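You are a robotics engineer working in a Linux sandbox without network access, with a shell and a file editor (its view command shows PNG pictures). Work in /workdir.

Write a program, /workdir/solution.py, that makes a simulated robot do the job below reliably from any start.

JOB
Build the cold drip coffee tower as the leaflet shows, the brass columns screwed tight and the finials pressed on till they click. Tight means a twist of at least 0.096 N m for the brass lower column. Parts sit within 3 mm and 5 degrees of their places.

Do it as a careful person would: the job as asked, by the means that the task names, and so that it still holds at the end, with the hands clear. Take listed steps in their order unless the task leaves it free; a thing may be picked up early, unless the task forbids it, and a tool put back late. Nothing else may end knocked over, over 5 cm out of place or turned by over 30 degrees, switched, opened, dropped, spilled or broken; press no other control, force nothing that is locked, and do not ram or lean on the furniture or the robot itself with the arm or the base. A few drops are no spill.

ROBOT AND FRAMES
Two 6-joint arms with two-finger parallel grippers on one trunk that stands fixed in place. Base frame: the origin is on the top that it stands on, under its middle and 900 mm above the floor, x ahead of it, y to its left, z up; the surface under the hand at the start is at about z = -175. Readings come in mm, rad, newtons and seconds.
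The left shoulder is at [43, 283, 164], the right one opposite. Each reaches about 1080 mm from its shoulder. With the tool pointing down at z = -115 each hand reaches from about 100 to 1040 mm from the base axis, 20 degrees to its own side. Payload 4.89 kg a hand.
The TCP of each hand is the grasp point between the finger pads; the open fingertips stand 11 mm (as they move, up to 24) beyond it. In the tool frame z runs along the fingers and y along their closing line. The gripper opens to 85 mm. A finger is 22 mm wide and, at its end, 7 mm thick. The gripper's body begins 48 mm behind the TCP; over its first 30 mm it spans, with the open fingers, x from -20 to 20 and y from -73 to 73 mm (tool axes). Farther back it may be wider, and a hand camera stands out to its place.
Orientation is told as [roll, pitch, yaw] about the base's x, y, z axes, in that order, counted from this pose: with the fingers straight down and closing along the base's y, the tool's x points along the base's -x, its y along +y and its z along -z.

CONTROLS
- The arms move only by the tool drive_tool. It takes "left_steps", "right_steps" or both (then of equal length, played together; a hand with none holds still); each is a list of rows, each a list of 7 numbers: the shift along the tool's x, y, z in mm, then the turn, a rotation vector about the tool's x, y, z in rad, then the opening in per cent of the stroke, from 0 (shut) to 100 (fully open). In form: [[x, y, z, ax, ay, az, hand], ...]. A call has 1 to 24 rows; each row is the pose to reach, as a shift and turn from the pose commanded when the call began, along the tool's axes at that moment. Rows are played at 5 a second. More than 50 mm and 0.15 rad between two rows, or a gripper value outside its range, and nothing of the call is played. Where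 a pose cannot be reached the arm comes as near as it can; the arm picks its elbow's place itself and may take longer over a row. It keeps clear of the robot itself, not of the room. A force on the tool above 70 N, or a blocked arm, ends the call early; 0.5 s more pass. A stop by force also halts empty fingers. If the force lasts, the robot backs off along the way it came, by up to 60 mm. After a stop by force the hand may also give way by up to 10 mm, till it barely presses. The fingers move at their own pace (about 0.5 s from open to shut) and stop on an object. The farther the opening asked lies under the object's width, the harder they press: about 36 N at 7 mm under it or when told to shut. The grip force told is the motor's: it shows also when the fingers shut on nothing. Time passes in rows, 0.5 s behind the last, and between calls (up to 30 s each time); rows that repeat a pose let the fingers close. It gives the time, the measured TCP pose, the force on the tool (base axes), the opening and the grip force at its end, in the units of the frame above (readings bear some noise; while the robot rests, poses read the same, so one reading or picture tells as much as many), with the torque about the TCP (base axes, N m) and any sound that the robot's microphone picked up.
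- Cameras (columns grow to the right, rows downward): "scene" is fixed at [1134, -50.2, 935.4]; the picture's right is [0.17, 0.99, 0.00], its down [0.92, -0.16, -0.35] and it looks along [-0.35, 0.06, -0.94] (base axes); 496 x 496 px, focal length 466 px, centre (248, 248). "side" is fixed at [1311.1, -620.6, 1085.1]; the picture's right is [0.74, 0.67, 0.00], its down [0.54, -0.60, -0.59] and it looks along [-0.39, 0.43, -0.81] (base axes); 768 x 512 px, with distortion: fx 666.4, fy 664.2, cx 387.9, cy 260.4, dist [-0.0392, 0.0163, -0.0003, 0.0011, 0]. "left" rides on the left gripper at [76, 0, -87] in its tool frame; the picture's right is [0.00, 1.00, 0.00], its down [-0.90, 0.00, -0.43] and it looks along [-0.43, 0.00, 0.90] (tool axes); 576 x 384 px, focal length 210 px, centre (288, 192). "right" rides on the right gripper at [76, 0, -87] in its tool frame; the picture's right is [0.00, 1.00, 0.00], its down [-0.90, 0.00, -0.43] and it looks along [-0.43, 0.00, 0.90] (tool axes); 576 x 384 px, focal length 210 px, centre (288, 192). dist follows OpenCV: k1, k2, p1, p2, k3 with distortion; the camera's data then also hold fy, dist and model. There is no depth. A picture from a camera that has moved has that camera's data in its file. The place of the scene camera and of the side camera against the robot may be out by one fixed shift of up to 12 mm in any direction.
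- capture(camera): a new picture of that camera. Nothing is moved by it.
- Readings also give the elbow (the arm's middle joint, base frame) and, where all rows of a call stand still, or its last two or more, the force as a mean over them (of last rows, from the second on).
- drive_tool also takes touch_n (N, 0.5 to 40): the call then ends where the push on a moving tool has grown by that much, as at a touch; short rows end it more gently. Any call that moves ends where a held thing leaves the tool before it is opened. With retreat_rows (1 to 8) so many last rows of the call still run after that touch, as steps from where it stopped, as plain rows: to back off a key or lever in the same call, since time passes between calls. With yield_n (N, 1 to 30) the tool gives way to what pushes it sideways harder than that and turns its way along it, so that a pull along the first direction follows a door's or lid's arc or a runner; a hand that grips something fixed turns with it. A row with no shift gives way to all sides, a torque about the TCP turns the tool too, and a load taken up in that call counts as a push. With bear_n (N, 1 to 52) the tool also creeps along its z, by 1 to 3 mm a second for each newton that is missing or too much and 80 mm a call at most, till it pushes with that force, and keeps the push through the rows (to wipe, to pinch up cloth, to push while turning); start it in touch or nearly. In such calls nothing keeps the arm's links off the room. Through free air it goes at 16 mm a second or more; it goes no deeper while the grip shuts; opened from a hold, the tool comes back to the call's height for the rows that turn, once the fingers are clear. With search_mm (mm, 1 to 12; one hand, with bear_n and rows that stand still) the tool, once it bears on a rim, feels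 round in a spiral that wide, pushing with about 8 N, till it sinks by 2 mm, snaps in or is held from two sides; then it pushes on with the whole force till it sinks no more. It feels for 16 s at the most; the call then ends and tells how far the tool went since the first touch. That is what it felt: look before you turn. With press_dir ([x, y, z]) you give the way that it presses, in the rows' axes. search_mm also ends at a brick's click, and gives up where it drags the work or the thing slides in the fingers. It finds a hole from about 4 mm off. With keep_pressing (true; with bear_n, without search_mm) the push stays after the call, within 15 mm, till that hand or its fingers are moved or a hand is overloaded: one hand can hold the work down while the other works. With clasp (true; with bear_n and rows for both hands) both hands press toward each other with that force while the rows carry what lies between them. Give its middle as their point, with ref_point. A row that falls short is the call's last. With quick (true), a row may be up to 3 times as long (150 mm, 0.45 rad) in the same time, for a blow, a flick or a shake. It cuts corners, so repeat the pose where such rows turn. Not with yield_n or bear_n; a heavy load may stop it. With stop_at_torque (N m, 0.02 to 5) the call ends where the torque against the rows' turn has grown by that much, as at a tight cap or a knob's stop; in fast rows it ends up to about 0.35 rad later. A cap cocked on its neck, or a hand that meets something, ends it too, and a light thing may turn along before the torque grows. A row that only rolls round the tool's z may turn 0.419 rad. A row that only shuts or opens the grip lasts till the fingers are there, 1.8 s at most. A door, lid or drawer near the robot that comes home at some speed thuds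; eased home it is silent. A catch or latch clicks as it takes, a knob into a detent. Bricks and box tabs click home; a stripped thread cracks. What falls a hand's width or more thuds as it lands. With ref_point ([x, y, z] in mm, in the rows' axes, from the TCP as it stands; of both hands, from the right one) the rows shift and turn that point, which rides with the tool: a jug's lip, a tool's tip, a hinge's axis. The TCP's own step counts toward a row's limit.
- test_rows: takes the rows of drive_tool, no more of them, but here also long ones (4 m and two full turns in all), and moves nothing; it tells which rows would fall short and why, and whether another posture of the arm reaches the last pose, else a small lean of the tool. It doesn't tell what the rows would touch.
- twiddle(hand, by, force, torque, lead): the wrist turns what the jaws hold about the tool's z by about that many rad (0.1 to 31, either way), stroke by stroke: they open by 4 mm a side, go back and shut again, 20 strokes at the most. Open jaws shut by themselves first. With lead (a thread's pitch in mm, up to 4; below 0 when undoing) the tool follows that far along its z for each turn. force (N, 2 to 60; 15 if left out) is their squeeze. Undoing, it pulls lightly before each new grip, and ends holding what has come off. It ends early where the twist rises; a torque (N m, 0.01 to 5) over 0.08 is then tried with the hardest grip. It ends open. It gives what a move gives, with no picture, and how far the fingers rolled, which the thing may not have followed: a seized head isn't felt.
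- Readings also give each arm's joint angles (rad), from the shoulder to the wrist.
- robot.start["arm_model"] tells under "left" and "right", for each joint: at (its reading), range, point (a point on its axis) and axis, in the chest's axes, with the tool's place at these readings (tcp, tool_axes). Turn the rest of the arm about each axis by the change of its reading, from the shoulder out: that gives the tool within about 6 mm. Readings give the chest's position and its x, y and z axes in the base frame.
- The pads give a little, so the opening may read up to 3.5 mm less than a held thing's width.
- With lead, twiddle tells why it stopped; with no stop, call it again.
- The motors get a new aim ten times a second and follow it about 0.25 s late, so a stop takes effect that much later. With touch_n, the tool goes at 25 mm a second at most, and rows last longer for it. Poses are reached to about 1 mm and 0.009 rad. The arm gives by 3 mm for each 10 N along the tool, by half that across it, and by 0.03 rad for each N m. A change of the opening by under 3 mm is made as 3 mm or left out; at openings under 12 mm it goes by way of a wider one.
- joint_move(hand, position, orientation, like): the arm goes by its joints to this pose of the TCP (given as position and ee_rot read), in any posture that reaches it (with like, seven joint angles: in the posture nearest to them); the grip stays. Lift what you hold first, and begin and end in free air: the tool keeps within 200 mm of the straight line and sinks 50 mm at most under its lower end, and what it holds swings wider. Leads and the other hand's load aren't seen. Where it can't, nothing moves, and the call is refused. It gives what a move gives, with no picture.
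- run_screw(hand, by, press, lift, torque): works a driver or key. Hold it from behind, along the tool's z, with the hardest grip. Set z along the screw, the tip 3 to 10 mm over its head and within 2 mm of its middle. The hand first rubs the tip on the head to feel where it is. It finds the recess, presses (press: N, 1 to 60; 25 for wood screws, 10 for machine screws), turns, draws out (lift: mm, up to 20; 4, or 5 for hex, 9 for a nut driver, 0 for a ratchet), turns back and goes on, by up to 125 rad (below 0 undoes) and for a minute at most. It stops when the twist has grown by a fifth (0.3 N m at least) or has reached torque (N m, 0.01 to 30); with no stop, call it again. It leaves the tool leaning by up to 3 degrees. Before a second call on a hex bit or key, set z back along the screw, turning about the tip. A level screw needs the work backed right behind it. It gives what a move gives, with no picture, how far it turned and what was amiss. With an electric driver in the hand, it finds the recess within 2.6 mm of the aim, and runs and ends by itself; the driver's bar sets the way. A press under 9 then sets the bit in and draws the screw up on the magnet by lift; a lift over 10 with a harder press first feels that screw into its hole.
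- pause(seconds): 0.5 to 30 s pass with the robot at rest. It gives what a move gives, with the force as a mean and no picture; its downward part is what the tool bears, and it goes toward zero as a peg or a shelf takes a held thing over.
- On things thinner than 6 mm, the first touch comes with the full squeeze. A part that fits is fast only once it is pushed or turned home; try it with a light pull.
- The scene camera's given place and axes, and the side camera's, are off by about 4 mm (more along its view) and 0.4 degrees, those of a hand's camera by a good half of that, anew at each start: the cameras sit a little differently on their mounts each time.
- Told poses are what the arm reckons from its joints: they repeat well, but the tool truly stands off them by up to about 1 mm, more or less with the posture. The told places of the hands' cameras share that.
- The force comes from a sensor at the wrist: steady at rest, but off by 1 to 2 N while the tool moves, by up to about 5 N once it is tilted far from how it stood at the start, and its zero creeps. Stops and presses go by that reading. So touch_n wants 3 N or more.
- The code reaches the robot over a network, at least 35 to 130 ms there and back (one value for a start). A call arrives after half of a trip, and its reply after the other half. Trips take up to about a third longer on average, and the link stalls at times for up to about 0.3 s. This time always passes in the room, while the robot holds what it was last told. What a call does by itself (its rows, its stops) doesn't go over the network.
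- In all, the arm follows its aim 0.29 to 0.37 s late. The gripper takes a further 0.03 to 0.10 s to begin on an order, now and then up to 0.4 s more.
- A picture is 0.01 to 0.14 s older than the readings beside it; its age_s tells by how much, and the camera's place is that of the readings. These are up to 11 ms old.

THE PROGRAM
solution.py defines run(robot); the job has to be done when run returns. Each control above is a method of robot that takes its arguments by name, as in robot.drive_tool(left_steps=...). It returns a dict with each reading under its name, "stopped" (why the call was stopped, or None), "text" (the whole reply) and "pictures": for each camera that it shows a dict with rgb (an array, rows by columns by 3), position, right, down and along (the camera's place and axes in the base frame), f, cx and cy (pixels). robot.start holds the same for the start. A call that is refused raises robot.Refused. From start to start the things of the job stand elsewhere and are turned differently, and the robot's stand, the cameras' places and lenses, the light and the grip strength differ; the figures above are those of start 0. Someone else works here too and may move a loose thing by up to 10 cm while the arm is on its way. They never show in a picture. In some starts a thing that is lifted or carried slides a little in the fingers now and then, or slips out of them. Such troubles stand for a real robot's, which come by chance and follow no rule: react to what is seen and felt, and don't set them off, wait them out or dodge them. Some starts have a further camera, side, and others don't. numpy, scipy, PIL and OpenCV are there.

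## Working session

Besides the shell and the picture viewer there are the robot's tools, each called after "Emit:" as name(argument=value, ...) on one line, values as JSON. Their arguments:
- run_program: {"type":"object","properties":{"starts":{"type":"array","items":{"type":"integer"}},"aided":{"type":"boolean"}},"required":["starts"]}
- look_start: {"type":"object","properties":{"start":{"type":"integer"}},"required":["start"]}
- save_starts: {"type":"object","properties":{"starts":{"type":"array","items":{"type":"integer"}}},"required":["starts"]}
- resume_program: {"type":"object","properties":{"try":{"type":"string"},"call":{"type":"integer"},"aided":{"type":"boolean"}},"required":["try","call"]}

Start 0 reads:
t: 0.0
left_position: [743.9, 201.4, 120.5]
left_ee_rot: [0.0, 0.0, 0.0]
left_wrist_force: [0.0, 0.0, 0.0]
left_ft_torque: [0.0, 0.0, 0.0]
left_gripper_width: 85.1
left_gripper_force: 0.1
left_joint angles: [0.122, 0.609, 0.0, 1.354, 1.965, 1.571, 0.12]
left_elbow: [301.0, 383.1, 512.9]
right_position: [674.1, -299.5, 138.8]
right_ee_rot: [0.0, 0.0, 0.0]
right_wrist_force: [0.0, 0.0, 0.0]
right_ft_torque: [0.0, 0.0, 0.0]
right_gripper_width: 85.1
right_gripper_force: 0.0
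right_joint angles: [-0.021, 0.389, 0.0, 1.648, 2.037, 1.571, -0.021]
right_elbow: [221.1, -417.0, 557.1]
chest position: [0.1, -0.0, 164.1]
chest axes: [[1.0, -0.0002, 0.0], [0.0002, 1.0, 0.0], [0.0, 0.0, 1.0]]
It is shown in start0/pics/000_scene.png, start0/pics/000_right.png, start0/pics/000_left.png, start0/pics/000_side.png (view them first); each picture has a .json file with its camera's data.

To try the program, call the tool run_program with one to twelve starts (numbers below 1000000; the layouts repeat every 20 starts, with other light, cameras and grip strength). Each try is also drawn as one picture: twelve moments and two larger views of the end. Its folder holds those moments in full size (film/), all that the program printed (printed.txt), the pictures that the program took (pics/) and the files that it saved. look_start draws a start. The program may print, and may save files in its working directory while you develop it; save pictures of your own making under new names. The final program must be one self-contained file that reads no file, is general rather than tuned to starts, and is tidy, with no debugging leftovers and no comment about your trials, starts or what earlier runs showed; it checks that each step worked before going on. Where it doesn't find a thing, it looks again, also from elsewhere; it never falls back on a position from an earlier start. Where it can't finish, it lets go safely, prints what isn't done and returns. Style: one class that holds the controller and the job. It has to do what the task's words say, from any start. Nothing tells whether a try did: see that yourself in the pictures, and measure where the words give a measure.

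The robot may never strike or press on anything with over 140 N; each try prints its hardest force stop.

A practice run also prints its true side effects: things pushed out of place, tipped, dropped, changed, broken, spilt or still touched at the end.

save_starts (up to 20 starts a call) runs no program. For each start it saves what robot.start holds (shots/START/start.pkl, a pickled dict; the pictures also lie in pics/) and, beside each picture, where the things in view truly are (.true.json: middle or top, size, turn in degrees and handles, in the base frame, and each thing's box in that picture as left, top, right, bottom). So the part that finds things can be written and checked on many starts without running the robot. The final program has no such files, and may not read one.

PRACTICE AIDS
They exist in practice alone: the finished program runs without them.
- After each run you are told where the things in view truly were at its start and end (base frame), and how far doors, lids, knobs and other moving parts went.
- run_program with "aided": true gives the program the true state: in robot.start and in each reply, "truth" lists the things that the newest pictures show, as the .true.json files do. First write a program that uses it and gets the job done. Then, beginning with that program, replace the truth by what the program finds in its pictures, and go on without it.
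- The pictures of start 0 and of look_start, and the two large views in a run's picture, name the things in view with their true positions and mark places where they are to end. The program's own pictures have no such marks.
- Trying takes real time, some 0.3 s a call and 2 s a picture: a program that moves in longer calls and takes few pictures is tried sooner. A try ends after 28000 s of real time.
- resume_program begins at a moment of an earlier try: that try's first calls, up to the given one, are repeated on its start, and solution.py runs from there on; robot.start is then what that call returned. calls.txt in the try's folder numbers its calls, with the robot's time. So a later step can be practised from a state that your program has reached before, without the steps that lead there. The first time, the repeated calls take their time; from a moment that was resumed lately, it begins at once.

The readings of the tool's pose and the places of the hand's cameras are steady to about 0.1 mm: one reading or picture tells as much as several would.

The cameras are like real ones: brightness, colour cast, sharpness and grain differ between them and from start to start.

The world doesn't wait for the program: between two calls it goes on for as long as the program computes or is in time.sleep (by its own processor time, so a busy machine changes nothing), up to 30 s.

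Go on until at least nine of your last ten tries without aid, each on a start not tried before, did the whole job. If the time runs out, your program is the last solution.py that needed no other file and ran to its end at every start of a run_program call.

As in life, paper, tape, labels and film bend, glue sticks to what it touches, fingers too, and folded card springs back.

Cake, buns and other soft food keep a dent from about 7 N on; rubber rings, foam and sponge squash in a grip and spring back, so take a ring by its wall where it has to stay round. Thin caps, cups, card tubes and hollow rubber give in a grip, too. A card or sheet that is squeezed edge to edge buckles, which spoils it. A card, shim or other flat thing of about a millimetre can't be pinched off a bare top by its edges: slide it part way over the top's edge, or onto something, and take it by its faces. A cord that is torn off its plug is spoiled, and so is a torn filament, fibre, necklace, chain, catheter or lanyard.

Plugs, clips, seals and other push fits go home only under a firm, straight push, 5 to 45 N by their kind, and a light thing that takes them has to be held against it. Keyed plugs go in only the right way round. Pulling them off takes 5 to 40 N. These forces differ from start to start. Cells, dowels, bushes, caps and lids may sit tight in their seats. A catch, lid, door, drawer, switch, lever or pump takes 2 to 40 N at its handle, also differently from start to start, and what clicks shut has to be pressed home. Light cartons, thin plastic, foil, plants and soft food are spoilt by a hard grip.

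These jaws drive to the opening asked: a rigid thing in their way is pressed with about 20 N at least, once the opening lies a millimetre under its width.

```bash
cd /workdir; ls -laR . | head -50; cat start0/pics/*.json; nproc; free -g; python3 --version
```

```text
.:
total 16
drwxr-xr-x  4 agent agent 4096 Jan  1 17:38 .
drwxr-xr-x 22 root  root  4096 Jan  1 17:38 ..
drwxr-xr-x  2 agent agent 4096 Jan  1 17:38 pics
drwxr-xr-x  3 agent agent 4096 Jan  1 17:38 start0

./pics:
total 8
drwxr-xr-x 2 agent agent 4096 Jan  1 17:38 .
drwxr-xr-x 4 agent agent 4096 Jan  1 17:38 ..

./start0:
total 12
drwxr-xr-x 3 agent agent 4096 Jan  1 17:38 .
drwxr-xr-x 4 agent agent 4096 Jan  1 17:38 ..
drwxr-xr-x 2 agent agent 4096 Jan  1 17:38 pics

./start0/pics:
total 1720
drwxr-xr-x 2 agent agent   4096 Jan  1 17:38 .
drwxr-xr-x 3 agent agent   4096 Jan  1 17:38 ..
-rw-r--r-- 1 agent agent    192 Jan  1  1970 000_left.json
-rw-r--r-- 1 agent agent 373402 Jan  1  1970 000_left.png
-rw-r--r-- 1 agent agent    189 Jan  1  1970 000_right.json
-rw-r--r-- 1 agent agent 359939 Jan  1  1970 000_right.png
-rw-r--r-- 1 agent agent    195 Jan  1  1970 000_scene.json
-rw-r--r-- 1 agent agent 386358 Jan  1  1970 000_scene.png
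-rw-r--r-- 1 agent agent    271 Jan  1  1970 000_side.json
-rw-r--r-- 1 agent agent 606733 Jan  1  1970 000_side.png
{"position": [667.8, 201.5, 207.8], "right": [-0.0001, 1.0, 0.0005], "down": [0.9027, -0.0001, 0.4302], "along": [0.4302, 0.0005, -0.9027], "f": 209.6, "cx": 288.0, "cy": 192.0, "age_s": 0.08}{"position": [598.1, -298.9, 226.6], "right": [-0.0001, 1.0, 0.0003], "down": [0.903, -0.0, 0.4296], "along": [0.4296, 0.0003, -0.903], "f": 209.6, "cx": 288.0, "cy": 192.0, "age_s": 0.082}{"position": [1134.0, -50.2, 935.4], "right": [0.1709, 0.9853, 0.0], "down": [0.9229, -0.1601, -0.3502], "along": [-0.3451, 0.0599, -0.9367], "f": 466.1, "cx": 248.0, "cy": 248.0, "age_s": 0.086}{"position": [1311.1, -620.6, 1085.1], "right": [0.7411, 0.6714, 0.0], "down": [0.5436, -0.6, -0.587], "along": [-0.3941, 0.435, -0.8096], "f": 666.4, "cx": 387.9, "cy": 260.4, "fy": 664.2, "dist": [-0.0392, 0.0163, -0.0003, 0.0011, 0], "model": "radial", "age_s": 0.101}2
               total        used        free      shared  buff/cache   available
Mem:               3           0           3           0           0           3
Swap:              0           0           0
Python 3.13.15
```

View /workdir/start0/pics/000_scene.png

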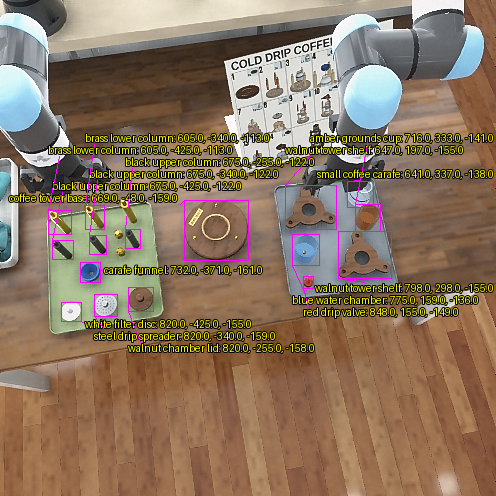

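View /workdir/start0/pics/000_right.png

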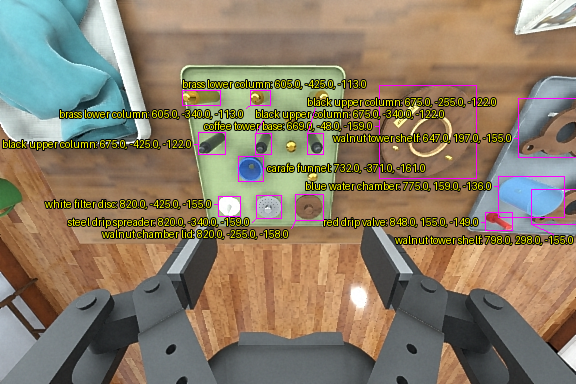

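View /workdir/start0/pics/000_left.png

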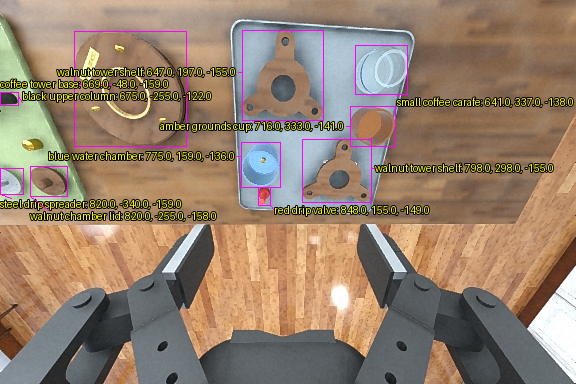

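View /workdir/start0/pics/000_side.png

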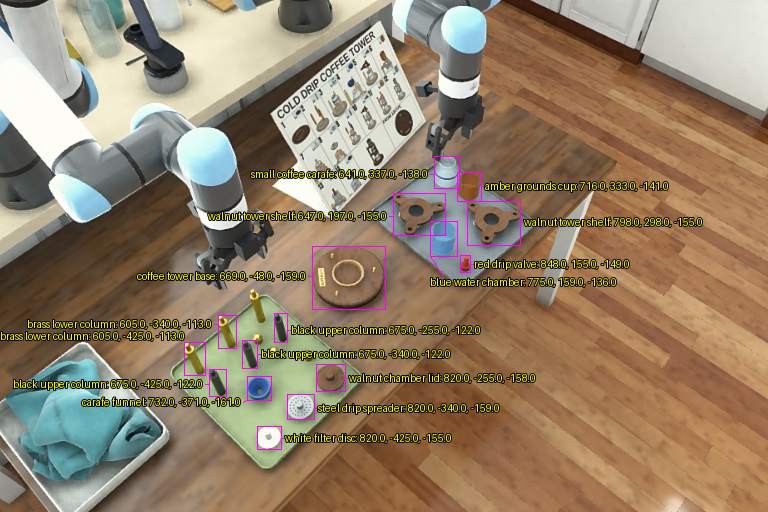

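Emit:
save_starts(starts=[0,1,2,3,4,5,6,7,8,9,10,11,12,13,14,15,16,17,18,19])

```text
shots/0: start.pkl, pics/000_scene.true.json, pics/000_right.true.json, pics/000_left.true.json, pics/000_side.true.json
shots/1: start.pkl, pics/000_scene.true.json, pics/000_right.true.json, pics/000_left.true.json, pics/000_side.true.json
shots/2: start.pkl, pics/000_scene.true.json, pics/000_right.true.json, pics/000_left.true.json, pics/000_side.true.json
shots/3: start.pkl, pics/000_scene.true.json, pics/000_right.true.json, pics/000_left.true.json, pics/000_side.true.json
shots/4: start.pkl, pics/000_scene.true.json, pics/000_right.true.json, pics/000_left.true.json, pics/000_side.true.json
shots/5: start.pkl, pics/000_scene.true.json, pics/000_right.true.json, pics/000_left.true.json, pics/000_side.true.json
shots/6: start.pkl, pics/000_scene.true.json, pics/000_right.true.json, pics/000_left.true.json, pics/000_side.true.json
shots/7: start.pkl, pics/000_scene.true.json, pics/000_right.true.json, pics/000_left.true.json, pics/000_side.true.json
shots/8: start.pkl, pics/000_scene.true.json, pics/000_right.true.json, pics/000_left.true.json, pics/000_side.true.json
shots/9: start.pkl, pics/000_scene.true.json, pics/000_right.true.json, pics/000_left.true.json, pics/000_side.true.json
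shots/10: start.pkl, pics/000_scene.true.json, pics/000_right.true.json, pics/000_left.true.json, pics/000_side.true.json
shots/11: start.pkl, pics/000_scene.true.json, pics/000_right.true.json, pics/000_left.true.json, pics/000_side.true.json
shots/12: start.pkl, pics/000_scene.true.json, pics/000_right.true.json, pics/000_left.true.json, pics/000_side.true.json
shots/13: start.pkl, pics/000_scene.true.json, pics/000_right.true.json, pics/000_left.true.json, pics/000_side.true.json
shots/14: start.pkl, pics/000_scene.true.json, pics/000_right.true.json, pics/000_left.true.json, pics/000_side.true.json
shots/15: start.pkl, pics/000_scene.true.json, pics/000_right.true.json, pics/000_left.true.json, pics/000_side.true.json
shots/16: start.pkl, pics/000_scene.true.json, pics/000_right.true.json, pics/000_left.true.json, pics/000_side.true.json
shots/17: start.pkl, pics/000_scene.true.json, pics/000_right.true.json, pics/000_left.true.json, pics/000_side.true.json
shots/18: start.pkl, pics/000_scene.true.json, pics/000_right.true.json, pics/000_left.true.json, pics/000_side.true.json
shots/19: start.pkl, pics/000_scene.true.json, pics/000_right.true.json, pics/000_left.true.json, pics/000_side.true.json
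```

```bash
cd /workdir; ls shots/0 shots/0/pics shots/1/pics; cat shots/0/pics/000_scene.true.json; echo; python3 -c "
import pickle
d=pickle.load(open('shots/0/start.pkl','rb'))
for k,v in d.items():
    if k=='pictures':
        for c,p in v.items(): print(c,{a:(b.shape if hasattr(b,'shape') and a=='rgb' else b) for a,b in p.items()})
    else: print(k,':',v)
"; pip list 2>/dev/null
```

```text
shots/0:
pics
start.pkl

shots/0/pics:
000_left.json
000_left.png
000_left.true.json
000_right.json
000_right.png
000_right.true.json
000_scene.json
000_scene.png
000_scene.true.json
000_side.json
000_side.png
000_side.true.json

shots/1/pics:
000_left.json
000_left.png
000_left.true.json
000_right.json
000_right.png
000_right.true.json
000_scene.json
000_scene.png
000_scene.true.json
000_side.json
000_side.png
000_side.true.json
{"time_s": 0.0, "things": [{"name": "coffee tower base", "centre": [669.0, -48.0, -159.0], "size": [164.0, 164.0, 32.0], "yaw": -40.0, "tilt": 0, "foot_top_z": [-175.0, -143.0], "box": [184, 200, 248, 260]}, {"name": "small coffee carafe", "centre": [641.0, 337.0, -138.0], "size": [59.0, 59.0, 65.0], "yaw": 87.0, "tilt": 0, "foot_top_z": [-171.0, -106.0], "box": [347, 181, 373, 207]}, {"name": "carafe funnel", "centre": [732.0, -371.0, -161.0], "size": [45.0, 45.0, 20.0], "yaw": -78.0, "tilt": 0, "foot_top_z": [-171.0, -151.0], "box": [80, 262, 100, 282]}, {"name": "black upper column", "centre": [675.0, -425.0, -122.0], "size": [18.0, 18.0, 97.0], "yaw": 90.0, "tilt": 0, "foot_top_z": [-171.0, -74.0], "box": [52, 240, 73, 259]}, {"name": "black upper column", "centre": [675.0, -340.0, -122.0], "size": [18.0, 18.0, 97.0], "yaw": 90.0, "tilt": 0, "foot_top_z": [-171.0, -74.0], "box": [89, 235, 106, 254]}, {"name": "black upper column", "centre": [675.0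, -255.0, -122.0], "size": [18.0, 18.0, 97.0], "yaw": 90.0, "tilt": 0, "foot_top_z": [-171.0, -74.0], "box": [125, 229, 140, 248]}, {"name": "walnut tower shelf", "centre": [647.0, 197.0, -155.0], "size": [130.0, 117.0, 8.0], "yaw": 87.0, "tilt": 0, "foot_top_z": [-159.0, -151.0], "box": [285, 185, 336, 229]}, {"name": "walnut tower shelf", "centre": [798.0, 298.0, -155.0], "size": [130.0, 117.0, 8.0], "yaw": 87.0, "tilt": 0, "foot_top_z": [-159.0, -151.0], "box": [338, 231, 391, 278]}, {"name": "amber grounds cup", "centre": [716.0, 333.0, -141.0], "size": [54.0, 54.0, 59.0], "yaw": 87.0, "tilt": 0, "foot_top_z": [-171.0, -112.0], "box": [355, 204, 380, 231]}, {"name": "white filter disc", "centre": [820.0, -425.0, -155.0], "size": [46.0, 46.0, 32.0], "yaw": 90.0, "tilt": 0, "foot_top_z": [-171.0, -139.0], "box": [61, 302, 81, 321]}, {"name": "steel drip spreader", "centre": [820.0, -340.0, -159.0], "size": [54.0, 54.0, 23.0], "yaw": 90.0, "tilt": 0, "foot_top_z": [-171.0, -148.0], "box": [94, 294, 117, 316]}, {"name": "blue water chamber", "centre": [775.0, 159.0, -136.0], "size": [59.0, 59.0, 70.0], "yaw": 87.0, "tilt": 0, "foot_top_z": [-171.0, -101.0], "box": [292, 234, 319, 265]}, {"name": "red drip valve", "centre": [848.0, 155.0, -149.0], "size": [22.0, 22.0, 43.0], "yaw": 87.0, "tilt": 0, "foot_top_z": [-171.0, -128.0], "box": [303, 276, 313, 288]}, {"name": "walnut chamber lid", "centre": [820.0, -255.0, -158.0], "size": [59.0, 59.0, 26.0], "yaw": 90.0, "tilt": 0, "foot_top_z": [-171.0, -145.0], "box": [128, 287, 153, 311]}, {"name": "brass lower column", "centre": [605.0, -425.0, -113.0], "size": [18.0, 18.0, 116.0], "yaw": 90.0, "tilt": 0, "foot_top_z": [-171.0, -55.0], "box": [48, 210, 71, 234]}, {"name": "brass lower column", "centre": [605.0, -340.0, -113.0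], "size": [18.0, 18.0, 116.0], "yaw": 90.0, "tilt": 0, "foot_top_z": [-171.0, -55.0], "box": [85, 205, 104, 229]}]}
stopped : None
text : t: 0.0
left_position: [743.9, 201.4, 120.5]
left_ee_rot: [0.0, 0.0, 0.0]
left_wrist_force: [0.0, 0.0, 0.0]
left_ft_torque: [0.0, 0.0, 0.0]
left_gripper_width: 85.1
left_gripper_force: 0.1
left_joint angles: [0.122, 0.609, 0.0, 1.354, 1.965, 1.571, 0.12]
left_elbow: [301.0, 383.1, 512.9]
right_position: [674.1, -299.5, 138.8]
right_ee_rot: [0.0, 0.0, 0.0]
right_wrist_force: [0.0, 0.0, 0.0]
right_ft_torque: [0.0, 0.0, 0.0]
right_gripper_width: 85.1
right_gripper_force: 0.0
right_joint angles: [-0.021, 0.389, 0.0, 1.648, 2.037, 1.571, -0.021]
right_elbow: [221.1, -417.0, 557.1]
chest position: [0.1, -0.0, 164.1]
chest axes: [[1.0, -0.0002, 0.0], [0.0002, 1.0, 0.0], [0.0, 0.0, 1.0]]
t : 0.0
left_position : [743.9, 201.4, 120.5]
left_ee_rot : [0.0, 0.0, 0.0]
left_wrist_force : [0.0, 0.0, 0.0]
left_ft_torque : [0.0, 0.0, 0.0]
left_gripper_width : 85.1
left_gripper_force : 0.1
left_joint angles : [0.122, 0.609, 0.0, 1.354, 1.965, 1.571, 0.12]
left_elbow : [301.0, 383.1, 512.9]
right_position : [674.1, -299.5, 138.8]
right_ee_rot : [0.0, 0.0, 0.0]
right_wrist_force : [0.0, 0.0, 0.0]
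right_ft_torque : [0.0, 0.0, 0.0]
right_gripper_width : 85.1
right_gripper_force : 0.0
right_joint angles : [-0.021, 0.389, 0.0, 1.648, 2.037, 1.571, -0.021]
right_elbow : [221.1, -417.0, 557.1]
chest position : [0.1, -0.0, 164.1]
chest axes : [[1.0, -0.0002, 0.0], [0.0002, 1.0, 0.0], [0.0, 0.0, 1.0]]
scene {'position': array([1134. ,  -50.2,  935.4]), 'right': array([0.1709, 0.9853, 0.    ]), 'down': array([ 0.9229, -0.1601, -0.3502]), 'along': array([-0.3451,  0.0599, -0.9367]), 'f': 466.1, 'cx': 248.0, 'cy': 248.0, 'age_s': 0.086, 'rgb': (496, 496, 3)}
right {'position': array([ 598.1, -298.9,  226.6]), 'right': array([-1.e-04,  1.e+00,  3.e-04]), 'down': array([ 0.903 , -0.    ,  0.4296]), 'along': array([ 4.296e-01,  3.000e-04, -9.030e-01]), 'f': 209.6, 'cx': 288.0, 'cy': 192.0, 'age_s': 0.082, 'rgb': (384, 576, 3)}
left {'position': array([667.8, 201.5, 207.8]), 'right': array([-1.e-04,  1.e+00,  5.e-04]), 'down': array([ 9.027e-01, -1.000e-04,  4.302e-01]), 'along': array([ 4.302e-01,  5.000e-04, -9.027e-01]), 'f': 209.6, 'cx': 288.0, 'cy': 192.0, 'age_s': 0.08, 'rgb': (384, 576, 3)}
side {'position': array([1311.1, -620.6, 1085.1]), 'right': array([0.7411, 0.6714, 0.    ]), 'down': array([ 0.5436, -0.6   , -0.587 ]), 'along': array([-0.3941,  0.435 , -0.8096]), 'f': 666.4, 'cx': 387.9, 'cy': 260.4, 'fy': 664.2, 'dist': array([-0.0392,  0.0163, -0.0003,  0.0011,  0.    ]), 'model': 'radial', 'age_s': 0.101, 'rgb': (512, 768, 3)}
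arm_model : {'left': {'at': [0.12165, 0.60912, 0.0, 1.35472, 1.96454, 1.5708, 0.1213], 'range': [[-2.96706, 2.96706], [-1.65806, 1.95477], [0.0, 0.0], [0.03491, 2.86234], [-1.15192, 4.76475], [-2.96706, 2.96706], [-3.05433, 3.05433]], 'point': [[60.0, 420.0, 0.0], [43.2, 283.0, 0.0], [43.2, 283.0, 0.0], [300.5, 383.5, 348.6], [660.0, 339.6, 198.4], [644.5, 213.5, 198.4], [743.9, 201.4, 98.5]], 'axis': [[0.0, 0.0, -1.0], [0.1214, 0.9926, 0.0], [0.0, 0.0, 0.0], [0.1214, 0.9926, 0.0], [-0.1214, -0.9926, 0.0], [0.9926, -0.1214, 0.0006], [-0.0006, 0.0, 1.0]], 'slides': [False, False, False, False, False, False, False], 'tcp': [743.9, 201.4, -43.6], 'tool_axes': [[-1.0, 0.0005, -0.0006], [0.0005, 1.0, 0.0], [0.0006, 0.0, -1.0]]}, 'right': {'at': [-0.02147, 0.38921, 0.0, 1.64777, 2.03715, 1.57097, -0.02129], 'range': [[-2.96706, 2.96706], [-1.65806, 1.95477], [0.0, 0.0], [0.03491, 2.86234], [-1.15192, 4.76475], [-2.96706, 2.96706], [-3.05433, 3.05433]], 'point': [[60.0, -420.0, 0.0], [63.0, -282.0, 0.0], [63.0, -282.0, 0.0], [221.4, -416.5, 393.2], [571.5, -424.0, 217.0], [574.2, -297.0, 217.0], [674.2, -299.2, 117.0]], 'axis': [[0.0, 0.0, 1.0], [0.0215, 0.9998, 0.0], [0.0, 0.0, 0.0], [0.0215, 0.9998, 0.0], [-0.0215, -0.9998, 0.0], [-0.9998, 0.0215, 0.0], [0.0, -0.0001, -1.0]], 'slides': [False, False, False, False, False, False, False], 'tcp': [674.2, -299.2, -25.1], 'tool_axes': [[-1.0, 0.0003, 0.0], [0.0003, 1.0, -0.0001], [0.0, -0.0001, -1.0]]}}
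```

```bash
cd /workdir; cat > view.py <<'E'
import sys,cv2,numpy as np
def mont(files,out,cols=4,scale=1.0,crop=None):
    ims=[]
    for f in files:
        im=cv2.imread(f) if isinstance(f,str) else f
        if im is None: im=np.zeros_like(ims[0]) if ims else np.zeros((100,100,3),np.uint8)
        else:
            if crop: im=im[crop[1]:crop[3],crop[0]:crop[2]]
            im=cv2.resize(im,None,fx=scale,fy=scale,interpolation=cv2.INTER_CUBIC if scale>1 else cv2.INTER_AREA)
            if isinstance(f,str): cv2.putText(im,f[-28:],(2,12),cv2.FONT_HERSHEY_SIMPLEX,0.4,(0,255,255),1)
        ims.append(im)
    h=max(i.shape[0] for i in ims);w=max(i.shape[1] for i in ims)
    rows=(len(ims)+cols-1)//cols
    M=np.zeros((rows*h,cols*w,3),np.uint8)
    for k,i in enumerate(ims): M[k//cols*h:k//cols*h+i.shape[0],k%cols*w:k%cols*w+i.shape[1]]=i
    cv2.imwrite(out,M)
E
mkdir -p v; python3 -c "
from view import *
mont([f'shots/{i}/pics/000_scene.png' for i in range(12)],'v/a.png',4,0.9)
mont([f'shots/{i}/pics/000_scene.png' for i in range(12,20)],'v/b.png',4,0.9)
mont(['shots/0/pics/000_side.png'],'v/c.png',1,5,(260,10,450,230))
"; pip list 2>/dev/null; python3 -c "import cv2,scipy,numpy;print(cv2.__version__,scipy.__version__,numpy.__version__)"
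```

```text
4.12.0 1.16.1 2.3.5
```

View /workdir/v/a.png

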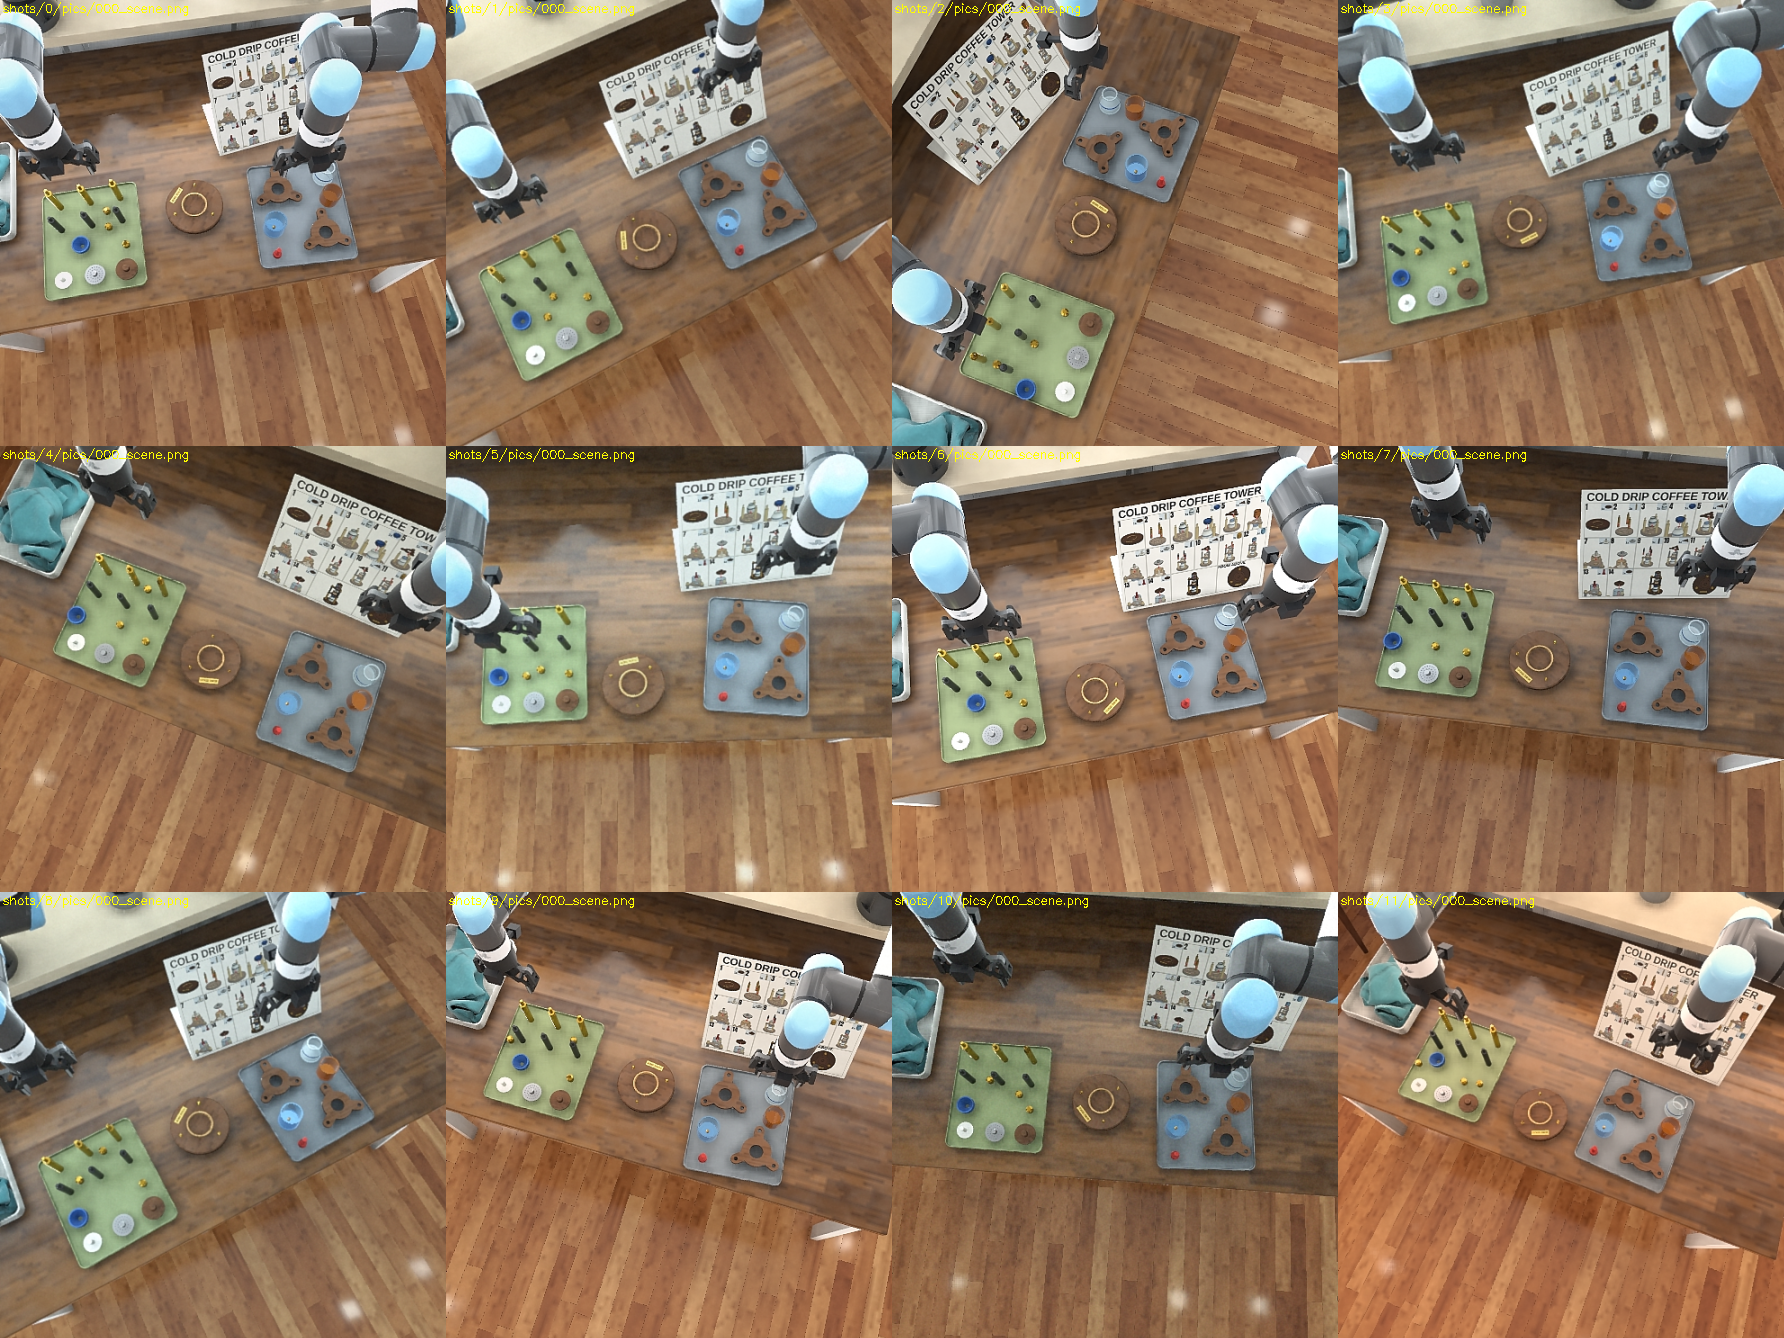

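View /workdir/v/c.png

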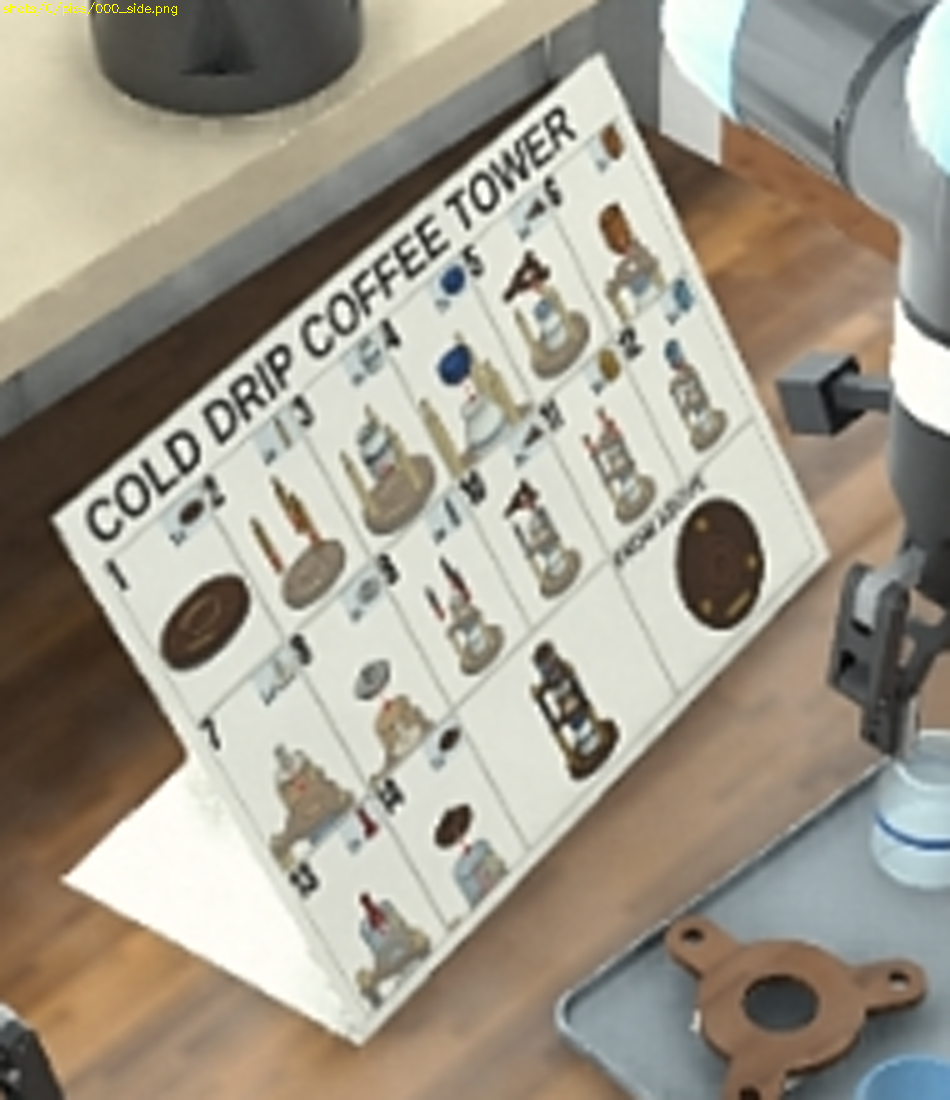

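```bash
cd /workdir; python3 -c "
import json,glob,pickle
for i in range(20):
    seen={}
    for f in glob.glob(f'shots/{i}/pics/*.true.json'):
        for t in json.load(open(f))['things']:
            seen[(t['name'],tuple(t['centre']))]=t
    d=pickle.load(open(f'shots/{i}/start.pkl','rb'))
    print('==',i,list(d['pictures']),d['left_position'],d['right_position'],d['left_ee_rot'],d['right_ee_rot'],d['chest position'],d['pictures']['left']['f'],d['pictures']['left']['rgb'].shape)
    print('; '.join(f\"{k[0].split()[-1] if 'column' not in k[0] else k[0].split()[0]} {k[1][0]:.0f},{k[1][1]:.0f},{k[1][2]:.0f} y{t['yaw']:.0f}\" for k,t in sorted(seen.items())))
"
python3 -c "
import json,glob
S={}
for f in glob.glob('/workdir/shots/*/pics/*.true.json'):
    for t in json.load(open(f))['things']:
        S.setdefault(t['name'],set()).add((tuple(t['size']),tuple(t.keys())))
for k,v in S.items(): print(k,[a for a,b in v],set(b for a,b in v))
"
```

```text
== 0 ['scene', 'right', 'left', 'side'] [743.9, 201.4, 120.5] [674.1, -299.5, 138.8] [0.0, 0.0, 0.0] [0.0, 0.0, 0.0] [0.1, -0.0, 164.1] 209.6 (384, 576, 3)
cup 716,333,-141 y87; black 675,-425,-122 y90; black 675,-340,-122 y90; black 675,-255,-122 y90; chamber 775,159,-136 y87; brass 605,-425,-113 y90; brass 605,-340,-113 y90; funnel 732,-371,-161 y-78; base 669,-48,-159 y-40; valve 848,155,-149 y87; carafe 641,337,-138 y87; spreader 820,-340,-159 y90; lid 820,-255,-158 y90; shelf 647,197,-155 y87; shelf 798,298,-155 y87; disc 820,-425,-155 y90
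== 1 ['scene', 'right', 'left', 'side'] [543.9, 238.3, 162.1] [579.6, -293.5, 119.6] [0.0, 0.002, 0.002] [0.0, 0.002, 0.0] [0.0, 0.0, 163.9] 209.6 (384, 576, 3)
cup 686,326,-141 y88; black 675,-425,-122 y90; black 675,-340,-122 y90; black 675,-255,-122 y90; chamber 751,154,-136 y88; brass 605,-425,-113 y90; brass 605,-340,-113 y90; funnel 729,-420,-161 y137; base 684,-48,-159 y-22; valve 824,151,-149 y88; carafe 611,328,-138 y88; spreader 820,-340,-159 y90; lid 820,-255,-158 y90; shelf 622,188,-155 y88; shelf 770,293,-155 y88; disc 820,-425,-155 y90
== 2 ['scene', 'right', 'left', 'side'] [638.1, 109.2, 150.0] [628.3, -471.9, 147.8] [0.0, 0.0, 0.0] [0.001, 0.0, 0.0] [0.1, -0.0, 164.1] 209.6 (384, 576, 3)
cup 723,237,-141 y88; black 675,-525,-122 y90; black 675,-440,-122 y90; black 675,-355,-122 y90; chamber 788,65,-136 y88; brass 605,-525,-113 y90; brass 605,-440,-113 y90; funnel 732,-552,-161 y94; base 715,-118,-159 y165; valve 861,63,-149 y88; carafe 648,239,-138 y88; spreader 820,-440,-159 y90; lid 820,-355,-158 y90; shelf 659,99,-155 y88; shelf 807,205,-155 y88; disc 820,-525,-155 y90
== 3 ['scene', 'right', 'left', 'side'] [712.3, 306.0, 160.6] [580.5, -226.0, 129.8] [0.0, 0.0, 0.0] [0.0, 0.0, 0.0] [-0.0, -0.1, 163.9] 209.6 (384, 576, 3)
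cup 725,339,-141 y85; black 675,-425,-122 y90; black 675,-340,-122 y90; black 675,-255,-122 y90; chamber 779,163,-136 y85; brass 605,-425,-113 y90; brass 605,-340,-113 y90; funnel 750,-430,-161 y90; base 659,-76,-159 y105; valve 852,156,-149 y85; carafe 650,345,-138 y85; spreader 820,-340,-159 y90; lid 820,-255,-158 y90; shelf 652,205,-155 y85; shelf 807,301,-155 y85; disc 820,-425,-155 y90
== 4 ['scene', 'right', 'left', 'side'] [570.1, 258.8, 119.9] [550.6, -322.9, 149.3] [0.0, -0.002, 0.0] [0.0, 0.0, 0.0] [-0.1, -0.2, 164.0] 209.6 (384, 576, 3)
cup 697,330,-141 y91; black 675,-425,-122 y90; black 675,-340,-122 y90; black 675,-255,-122 y90; chamber 770,161,-136 y91; brass 605,-425,-113 y90; brass 605,-340,-113 y90; funnel 752,-451,-161 y75; base 730,-69,-159 y106; valve 843,162,-149 y91; carafe 622,329,-138 y91; spreader 820,-340,-159 y90; lid 820,-255,-158 y90; shelf 639,189,-155 y91; shelf 783,301,-155 y91; disc 820,-425,-155 y90
== 5 ['scene', 'right', 'left', 'side'] [598.6, 258.7, 120.2] [728.3, -310.0, 120.0] [0.0, 0.0, 0.0] [0.0, 0.0, 0.0] [-0.1, -0.0, 163.8] 209.6 (384, 576, 3)
cup 691,330,-141 y85; black 673,-259,-122 y92; black 676,-344,-122 y92; black 679,-429,-122 y92; chamber 745,154,-136 y85; brass 606,-346,-113 y92; brass 609,-431,-113 y92; funnel 754,-431,-161 y92; base 779,-84,-159 y-79; valve 818,148,-149 y85; carafe 616,337,-138 y85; spreader 821,-339,-159 y92; lid 818,-254,-158 y92; shelf 618,196,-155 y85; shelf 772,293,-155 y85; disc 824,-424,-155 y92
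== 6 ['scene', 'right', 'left', 'side'] [735.5, 331.7, 119.8] [675.3, -254.1, 119.8] [0.0, 0.0, -0.002] [0.0, 0.0, -0.002] [-0.0, -0.1, 164.1] 209.6 (384, 576, 3)
cup 692,345,-141 y90; black 675,-425,-122 y90; black 675,-340,-122 y90; black 675,-255,-122 y90; chamber 762,175,-136 y90; brass 605,-425,-113 y90; brass 605,-340,-113 y90; funnel 728,-373,-161 y120; base 757,-57,-159 y127; valve 835,175,-149 y90; carafe 617,346,-138 y90; spreader 820,-340,-159 y90; lid 820,-255,-158 y90; shelf 632,205,-155 y90; shelf 777,315,-155 y90; disc 820,-425,-155 y90
== 7 ['scene', 'right', 'left', 'side'] [634.8, 295.3, 119.8] [613.3, -222.8, 173.7] [0.0, 0.0, 0.002] [0.0, 0.0, 0.0] [-0.1, -0.0, 164.1] 209.6 (384, 576, 3)
cup 707,343,-141 y90; black 675,-425,-122 y90; black 675,-340,-122 y90; black 675,-255,-122 y90; chamber 777,173,-136 y90; brass 605,-425,-113 y90; brass 605,-340,-113 y90; funnel 743,-451,-161 y151; base 748,-54,-159 y54; valve 850,173,-149 y90; carafe 632,342,-138 y90; spreader 820,-340,-159 y90; lid 820,-255,-158 y90; shelf 647,202,-155 y90; shelf 792,313,-155 y90; disc 820,-425,-155 y90
== 8 ['scene', 'right', 'left', 'side'] [602.5, 160.7, 120.0] [531.0, -368.6, 128.5] [0.0, 0.0, 0.0] [0.0, 0.0, 0.0] [-0.0, 0.1, 164.0] 209.6 (384, 576, 3)
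cup 696,288,-141 y92; black 672,-311,-122 y92; black 676,-396,-122 y92; black 679,-481,-122 y92; chamber 772,121,-136 y92; brass 606,-399,-113 y92; brass 609,-484,-113 y92; funnel 754,-483,-161 y92; base 672,-100,-159 y-54; valve 845,124,-149 y92; carafe 621,285,-138 y92; spreader 821,-390,-159 y92; lid 817,-305,-158 y92; shelf 641,146,-155 y92; shelf 781,261,-155 y92; disc 824,-475,-155 y92
== 9 ['scene', 'right', 'left', 'side'] [698.2, 244.8, 119.8] [640.4, -431.3, 119.3] [0.0, 0.002, 0.0] [0.004, 0.003, 0.0] [0.1, 0.2, 164.1] 209.6 (384, 576, 3)
cup 710,282,-141 y95; black 675,-475,-122 y90; black 675,-390,-122 y90; black 675,-305,-122 y90; chamber 795,119,-136 y95; brass 605,-475,-113 y90; brass 605,-390,-113 y90; funnel 745,-451,-161 y100; base 708,-86,-159 y-97; valve 868,125,-149 y95; carafe 636,275,-138 y95; spreader 820,-390,-159 y90; lid 820,-305,-158 y90; shelf 663,137,-155 y95; shelf 798,259,-155 y95; disc 820,-475,-155 y90
== 10 ['scene', 'right', 'left', 'side'] [682.3, 189.2, 120.1] [534.5, -311.5, 154.5] [0.0, 0.0, -0.002] [0.0, 0.0, 0.0] [-0.2, -0.0, 163.9] 209.6 (384, 576, 3)
cup 698,328,-141 y93; black 675,-425,-122 y90; black 675,-340,-122 y90; black 675,-255,-122 y90; chamber 776,161,-136 y93; brass 605,-425,-113 y90; brass 605,-340,-113 y90; funnel 750,-430,-161 y90; base 713,-51,-159 y41; valve 849,164,-149 y93; carafe 623,324,-138 y93; spreader 820,-340,-159 y90; lid 820,-255,-158 y90; shelf 645,185,-155 y93; shelf 784,302,-155 y93; disc 820,-425,-155 y90
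== 11 ['scene', 'right', 'left', 'side'] [625.9, 204.0, 138.8] [715.9, -339.0, 158.9] [0.002, 0.0, 0.0] [0.0, 0.0, 0.002] [-0.0, 0.1, 163.9] 209.6 (384, 576, 3)
cup 692,276,-141 y86; black 675,-475,-122 y90; black 675,-390,-122 y90; black 675,-305,-122 y90; chamber 751,102,-136 y86; brass 605,-475,-113 y90; brass 605,-390,-113 y90; funnel 725,-457,-161 y95; base 775,-89,-159 y112; valve 824,97,-149 y86; carafe 618,281,-138 y86; spreader 820,-390,-159 y90; lid 820,-305,-158 y90; shelf 623,140,-155 y86; shelf 775,241,-155 y86; disc 820,-475,-155 y90
== 12 ['scene', 'right', 'left', 'side'] [647.8, 171.2, 120.0] [582.5, -310.6, 120.2] [0.0, 0.0, 0.002] [0.0, 0.0, 0.002] [-0.2, -0.0, 164.0] 209.6 (384, 576, 3)
cup 701,322,-141 y80; black 675,-425,-122 y90; black 675,-340,-122 y90; black 675,-255,-122 y90; chamber 739,142,-136 y80; brass 605,-425,-113 y90; brass 605,-340,-113 y90; funnel 744,-378,-161 y11; base 713,-73,-159 y-157; valve 811,129,-149 y80; carafe 627,335,-138 y80; spreader 820,-340,-159 y90; lid 820,-255,-158 y90; shelf 617,195,-155 y80; shelf 779,277,-155 y80; disc 820,-425,-155 y90
== 13 ['scene', 'right', 'left', 'side'] [596.1, 252.8, 124.0] [607.5, -246.6, 174.7] [0.0, 0.0, 0.0] [0.0, 0.0, 0.0] [0.0, 0.0, 164.0] 209.6 (384, 576, 3)
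cup 710,384,-141 y85; black 675,-375,-122 y90; black 675,-290,-122 y90; black 675,-205,-122 y90; chamber 766,208,-136 y85; brass 605,-375,-113 y90; brass 605,-290,-113 y90; funnel 750,-380,-161 y90; base 768,-15,-159 y-166; valve 839,202,-149 y85; carafe 636,390,-138 y85; spreader 820,-290,-159 y90; lid 820,-205,-158 y90; shelf 639,249,-155 y85; shelf 792,346,-155 y85; disc 820,-375,-155 y90
== 14 ['scene', 'right', 'left', 'side'] [646.7, 365.3, 119.9] [575.1, -200.9, 120.1] [0.0, 0.0, -0.001] [0.0, 0.0, 0.0] [-0.0, -0.0, 164.0] 209.6 (384, 576, 3)
cup 719,386,-141 y86; black 675,-375,-122 y90; black 675,-290,-122 y90; black 675,-205,-122 y90; chamber 776,211,-136 y86; brass 605,-375,-113 y90; brass 605,-290,-113 y90; funnel 743,-308,-161 y-84; base 665,1,-159 y44; valve 849,205,-149 y86; carafe 645,391,-138 y86; spreader 820,-290,-159 y90; lid 820,-205,-158 y90; shelf 649,250,-155 y86; shelf 802,349,-155 y86; disc 820,-375,-155 y90
== 15 ['scene', 'right', 'left', 'side'] [714.2, 261.2, 176.4] [518.0, -360.1, 159.3] [0.0, 0.0, 0.0] [0.0, 0.0, 0.0] [0.1, 0.2, 163.9] 209.6 (384, 576, 3)
cup 707,272,-141 y90; black 675,-475,-122 y90; black 675,-390,-122 y90; black 675,-305,-122 y90; chamber 776,101,-136 y90; brass 605,-475,-113 y90; brass 605,-390,-113 y90; funnel 750,-480,-161 y90; base 700,-113,-159 y71; valve 849,101,-149 y90; carafe 632,272,-138 y90; spreader 820,-390,-159 y90; lid 820,-305,-158 y90; shelf 646,132,-155 y90; shelf 792,241,-155 y90; disc 820,-475,-155 y90
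== 16 ['scene', 'right', 'left', 'side'] [596.8, 189.2, 120.0] [602.6, -387.8, 127.9] [0.0, 0.0, 0.0] [0.0, 0.0, 0.0] [0.2, -0.0, 164.0] 209.6 (384, 576, 3)
cup 688,291,-141 y87; black 675,-475,-122 y90; black 675,-390,-122 y90; black 675,-305,-122 y90; chamber 749,117,-136 y87; brass 605,-475,-113 y90; brass 605,-390,-113 y90; funnel 750,-505,-161 y62; base 669,-132,-159 y-167; valve 822,114,-149 y87; carafe 613,295,-138 y87; spreader 820,-390,-159 y90; lid 820,-305,-158 y90; shelf 620,154,-155 y87; shelf 771,256,-155 y87; disc 820,-475,-155 y90
== 17 ['scene', 'right', 'left', 'side'] [597.0, 277.1, 120.2] [712.8, -274.3, 120.0] [0.0, 0.0, 0.0] [0.0, 0.0, 0.0] [-0.1, -0.1, 164.1] 209.6 (384, 576, 3)
cup 698,332,-141 y88; black 675,-425,-122 y90; black 675,-340,-122 y90; black 675,-255,-122 y90; chamber 761,159,-136 y88; brass 605,-425,-113 y90; brass 605,-340,-113 y90; funnel 750,-430,-161 y90; base 770,-23,-159 y-59; valve 834,156,-149 y88; carafe 623,334,-138 y88; spreader 820,-340,-159 y90; lid 820,-255,-158 y90; shelf 632,194,-155 y88; shelf 781,298,-155 y88; disc 820,-425,-155 y90
== 18 ['scene', 'right', 'left', 'side'] [628.7, 211.8, 155.8] [677.5, -254.3, 120.5] [0.0, 0.0, 0.0] [0.0, -0.002, 0.0] [-0.0, -0.1, 164.2] 209.6 (384, 576, 3)
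cup 702,324,-141 y87; black 675,-425,-122 y90; black 675,-340,-122 y90; black 675,-255,-122 y90; chamber 763,151,-136 y87; brass 605,-425,-113 y90; brass 605,-340,-113 y90; funnel 750,-430,-161 y90; base 758,-55,-159 y37; valve 835,147,-149 y87; carafe 627,328,-138 y87; spreader 820,-340,-159 y90; lid 820,-255,-158 y90; shelf 634,188,-155 y87; shelf 785,290,-155 y87; disc 820,-425,-155 y90
== 19 ['scene', 'right', 'left', 'side'] [574.4, 243.5, 144.7] [556.7, -332.6, 130.5] [0.0, -0.002, 0.0] [0.0, 0.002, -0.002] [-0.1, -0.1, 164.0] 209.6 (384, 576, 3)
cup 707,339,-141 y86; black 675,-425,-122 y90; black 675,-340,-122 y90; black 675,-255,-122 y90; chamber 765,165,-136 y86; brass 605,-425,-113 y90; brass 605,-340,-113 y90; funnel 727,-426,-161 y-87; base 769,-95,-159 y89; valve 838,160,-149 y86; carafe 632,344,-138 y86; spreader 820,-340,-159 y90; lid 820,-255,-158 y90; shelf 637,203,-155 y86; shelf 789,303,-155 y86; disc 820,-425,-155 y90
coffee tower base [(164.0, 164.0, 32.0)] {('name', 'centre', 'size', 'yaw', 'tilt', 'foot_top_z', 'box')}
small coffee carafe [(59.0, 59.0, 65.0), (59.0, 59.0, 65.0)] {('name', 'centre', 'size', 'yaw', 'tilt', 'foot_top_z', 'box'), ('name', 'centre', 'size', 'yaw', 'tilt', 'foot_top_z')}
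carafe funnel [(45.0, 45.0, 20.0), (45.0, 45.0, 20.0)] {('name', 'centre', 'size', 'yaw', 'tilt', 'foot_top_z', 'box'), ('name', 'centre', 'size', 'yaw', 'tilt', 'foot_top_z')}
black upper column [(18.0, 18.0, 97.0), (18.0, 18.0, 97.0)] {('name', 'centre', 'size', 'yaw', 'tilt', 'foot_top_z', 'box'), ('name', 'centre', 'size', 'yaw', 'tilt', 'foot_top_z')}
walnut tower shelf [(130.0, 117.0, 8.0), (130.0, 117.0, 8.0)] {('name', 'centre', 'size', 'yaw', 'tilt', 'foot_top_z', 'box'), ('name', 'centre', 'size', 'yaw', 'tilt', 'foot_top_z')}
amber grounds cup [(54.0, 54.0, 59.0), (54.0, 54.0, 59.0)] {('name', 'centre', 'size', 'yaw', 'tilt', 'foot_top_z', 'box'), ('name', 'centre', 'size', 'yaw', 'tilt', 'foot_top_z')}
white filter disc [(46.0, 46.0, 32.0), (46.0, 46.0, 32.0)] {('name', 'centre', 'size', 'yaw', 'tilt', 'foot_top_z', 'box'), ('name', 'centre', 'size', 'yaw', 'tilt', 'foot_top_z')}
steel drip spreader [(54.0, 54.0, 23.0), (54.0, 54.0, 23.0)] {('name', 'centre', 'size', 'yaw', 'tilt', 'foot_top_z', 'box'), ('name', 'centre', 'size', 'yaw', 'tilt', 'foot_top_z')}
blue water chamber [(59.0, 59.0, 70.0)] {('name', 'centre', 'size', 'yaw', 'tilt', 'foot_top_z', 'box')}
red drip valve [(22.0, 22.0, 43.0)] {('name', 'centre', 'size', 'yaw', 'tilt', 'foot_top_z', 'box')}
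walnut chamber lid [(59.0, 59.0, 26.0)] {('name', 'centre', 'size', 'yaw', 'tilt', 'foot_top_z', 'box')}
brass lower column [(18.0, 18.0, 116.0), (18.0, 18.0, 116.0)] {('name', 'centre', 'size', 'yaw', 'tilt', 'foot_top_z', 'box'), ('name', 'centre', 'size', 'yaw', 'tilt', 'foot_top_z')}
```

```bash
cd /workdir; cat > geo.py <<'E'
import numpy as np, cv2, pickle, json
def ray(p,u,v):
    if 'dist' in p:
        K=np.array([[p['f'],0,p['cx']],[0,p['fy'],p['cy']],[0,0,1]])
        x,y=cv2.undistortPoints(np.array([[[u,v]]],float),K,np.array(p['dist'],float))[0,0]
    else: x,y=(u-p['cx'])/p['f'],(v-p['cy'])/p['f']
    d=np.array(p['along'])+x*np.array(p['right'])+y*np.array(p['down']); return np.array(p['position'],float),d/np.linalg.norm(d)
def onz(p,u,v,z):
    o,d=ray(p,u,v); return o+d*(z-o[2])/d[2]
def tri(rs):
    A=sum(np.eye(3)-np.outer(d,d) for o,d in rs); b=sum((np.eye(3)-np.outer(d,d))@o for o,d in rs); return np.linalg.solve(A,b)
def proj(p,X):
    X=np.asarray(X,float)-np.array(p['position']); z=X@np.array(p['along'])
    return np.stack([p['cx']+p['f']*(X@np.array(p['right']))/z,p['cy']+p['f']*(X@np.array(p['down']))/z],-1)
E
python3 -c "
from geo import *
d=pickle.load(open('shots/0/start.pkl','rb'));P=d['pictures']
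print(onz(P['side'],332,218,-175),onz(P['side'],426,121,-175),onz(P['side'],273,186,-175))
print(tri([ray(P['side'],270,113),ray(P['scene'],225,54)]))
print(onz(P['scene'],244,173,-175))
"

```

```text
[ 509.72525024   59.89169776 -175.        ] [ 455.45416266  480.31085878 -175.        ] [ 323.03767316   33.93170857 -175.        ]
[367.62103343  31.42226604 104.13026347]
[ 509.55940165   47.18119429 -175.        ]
```

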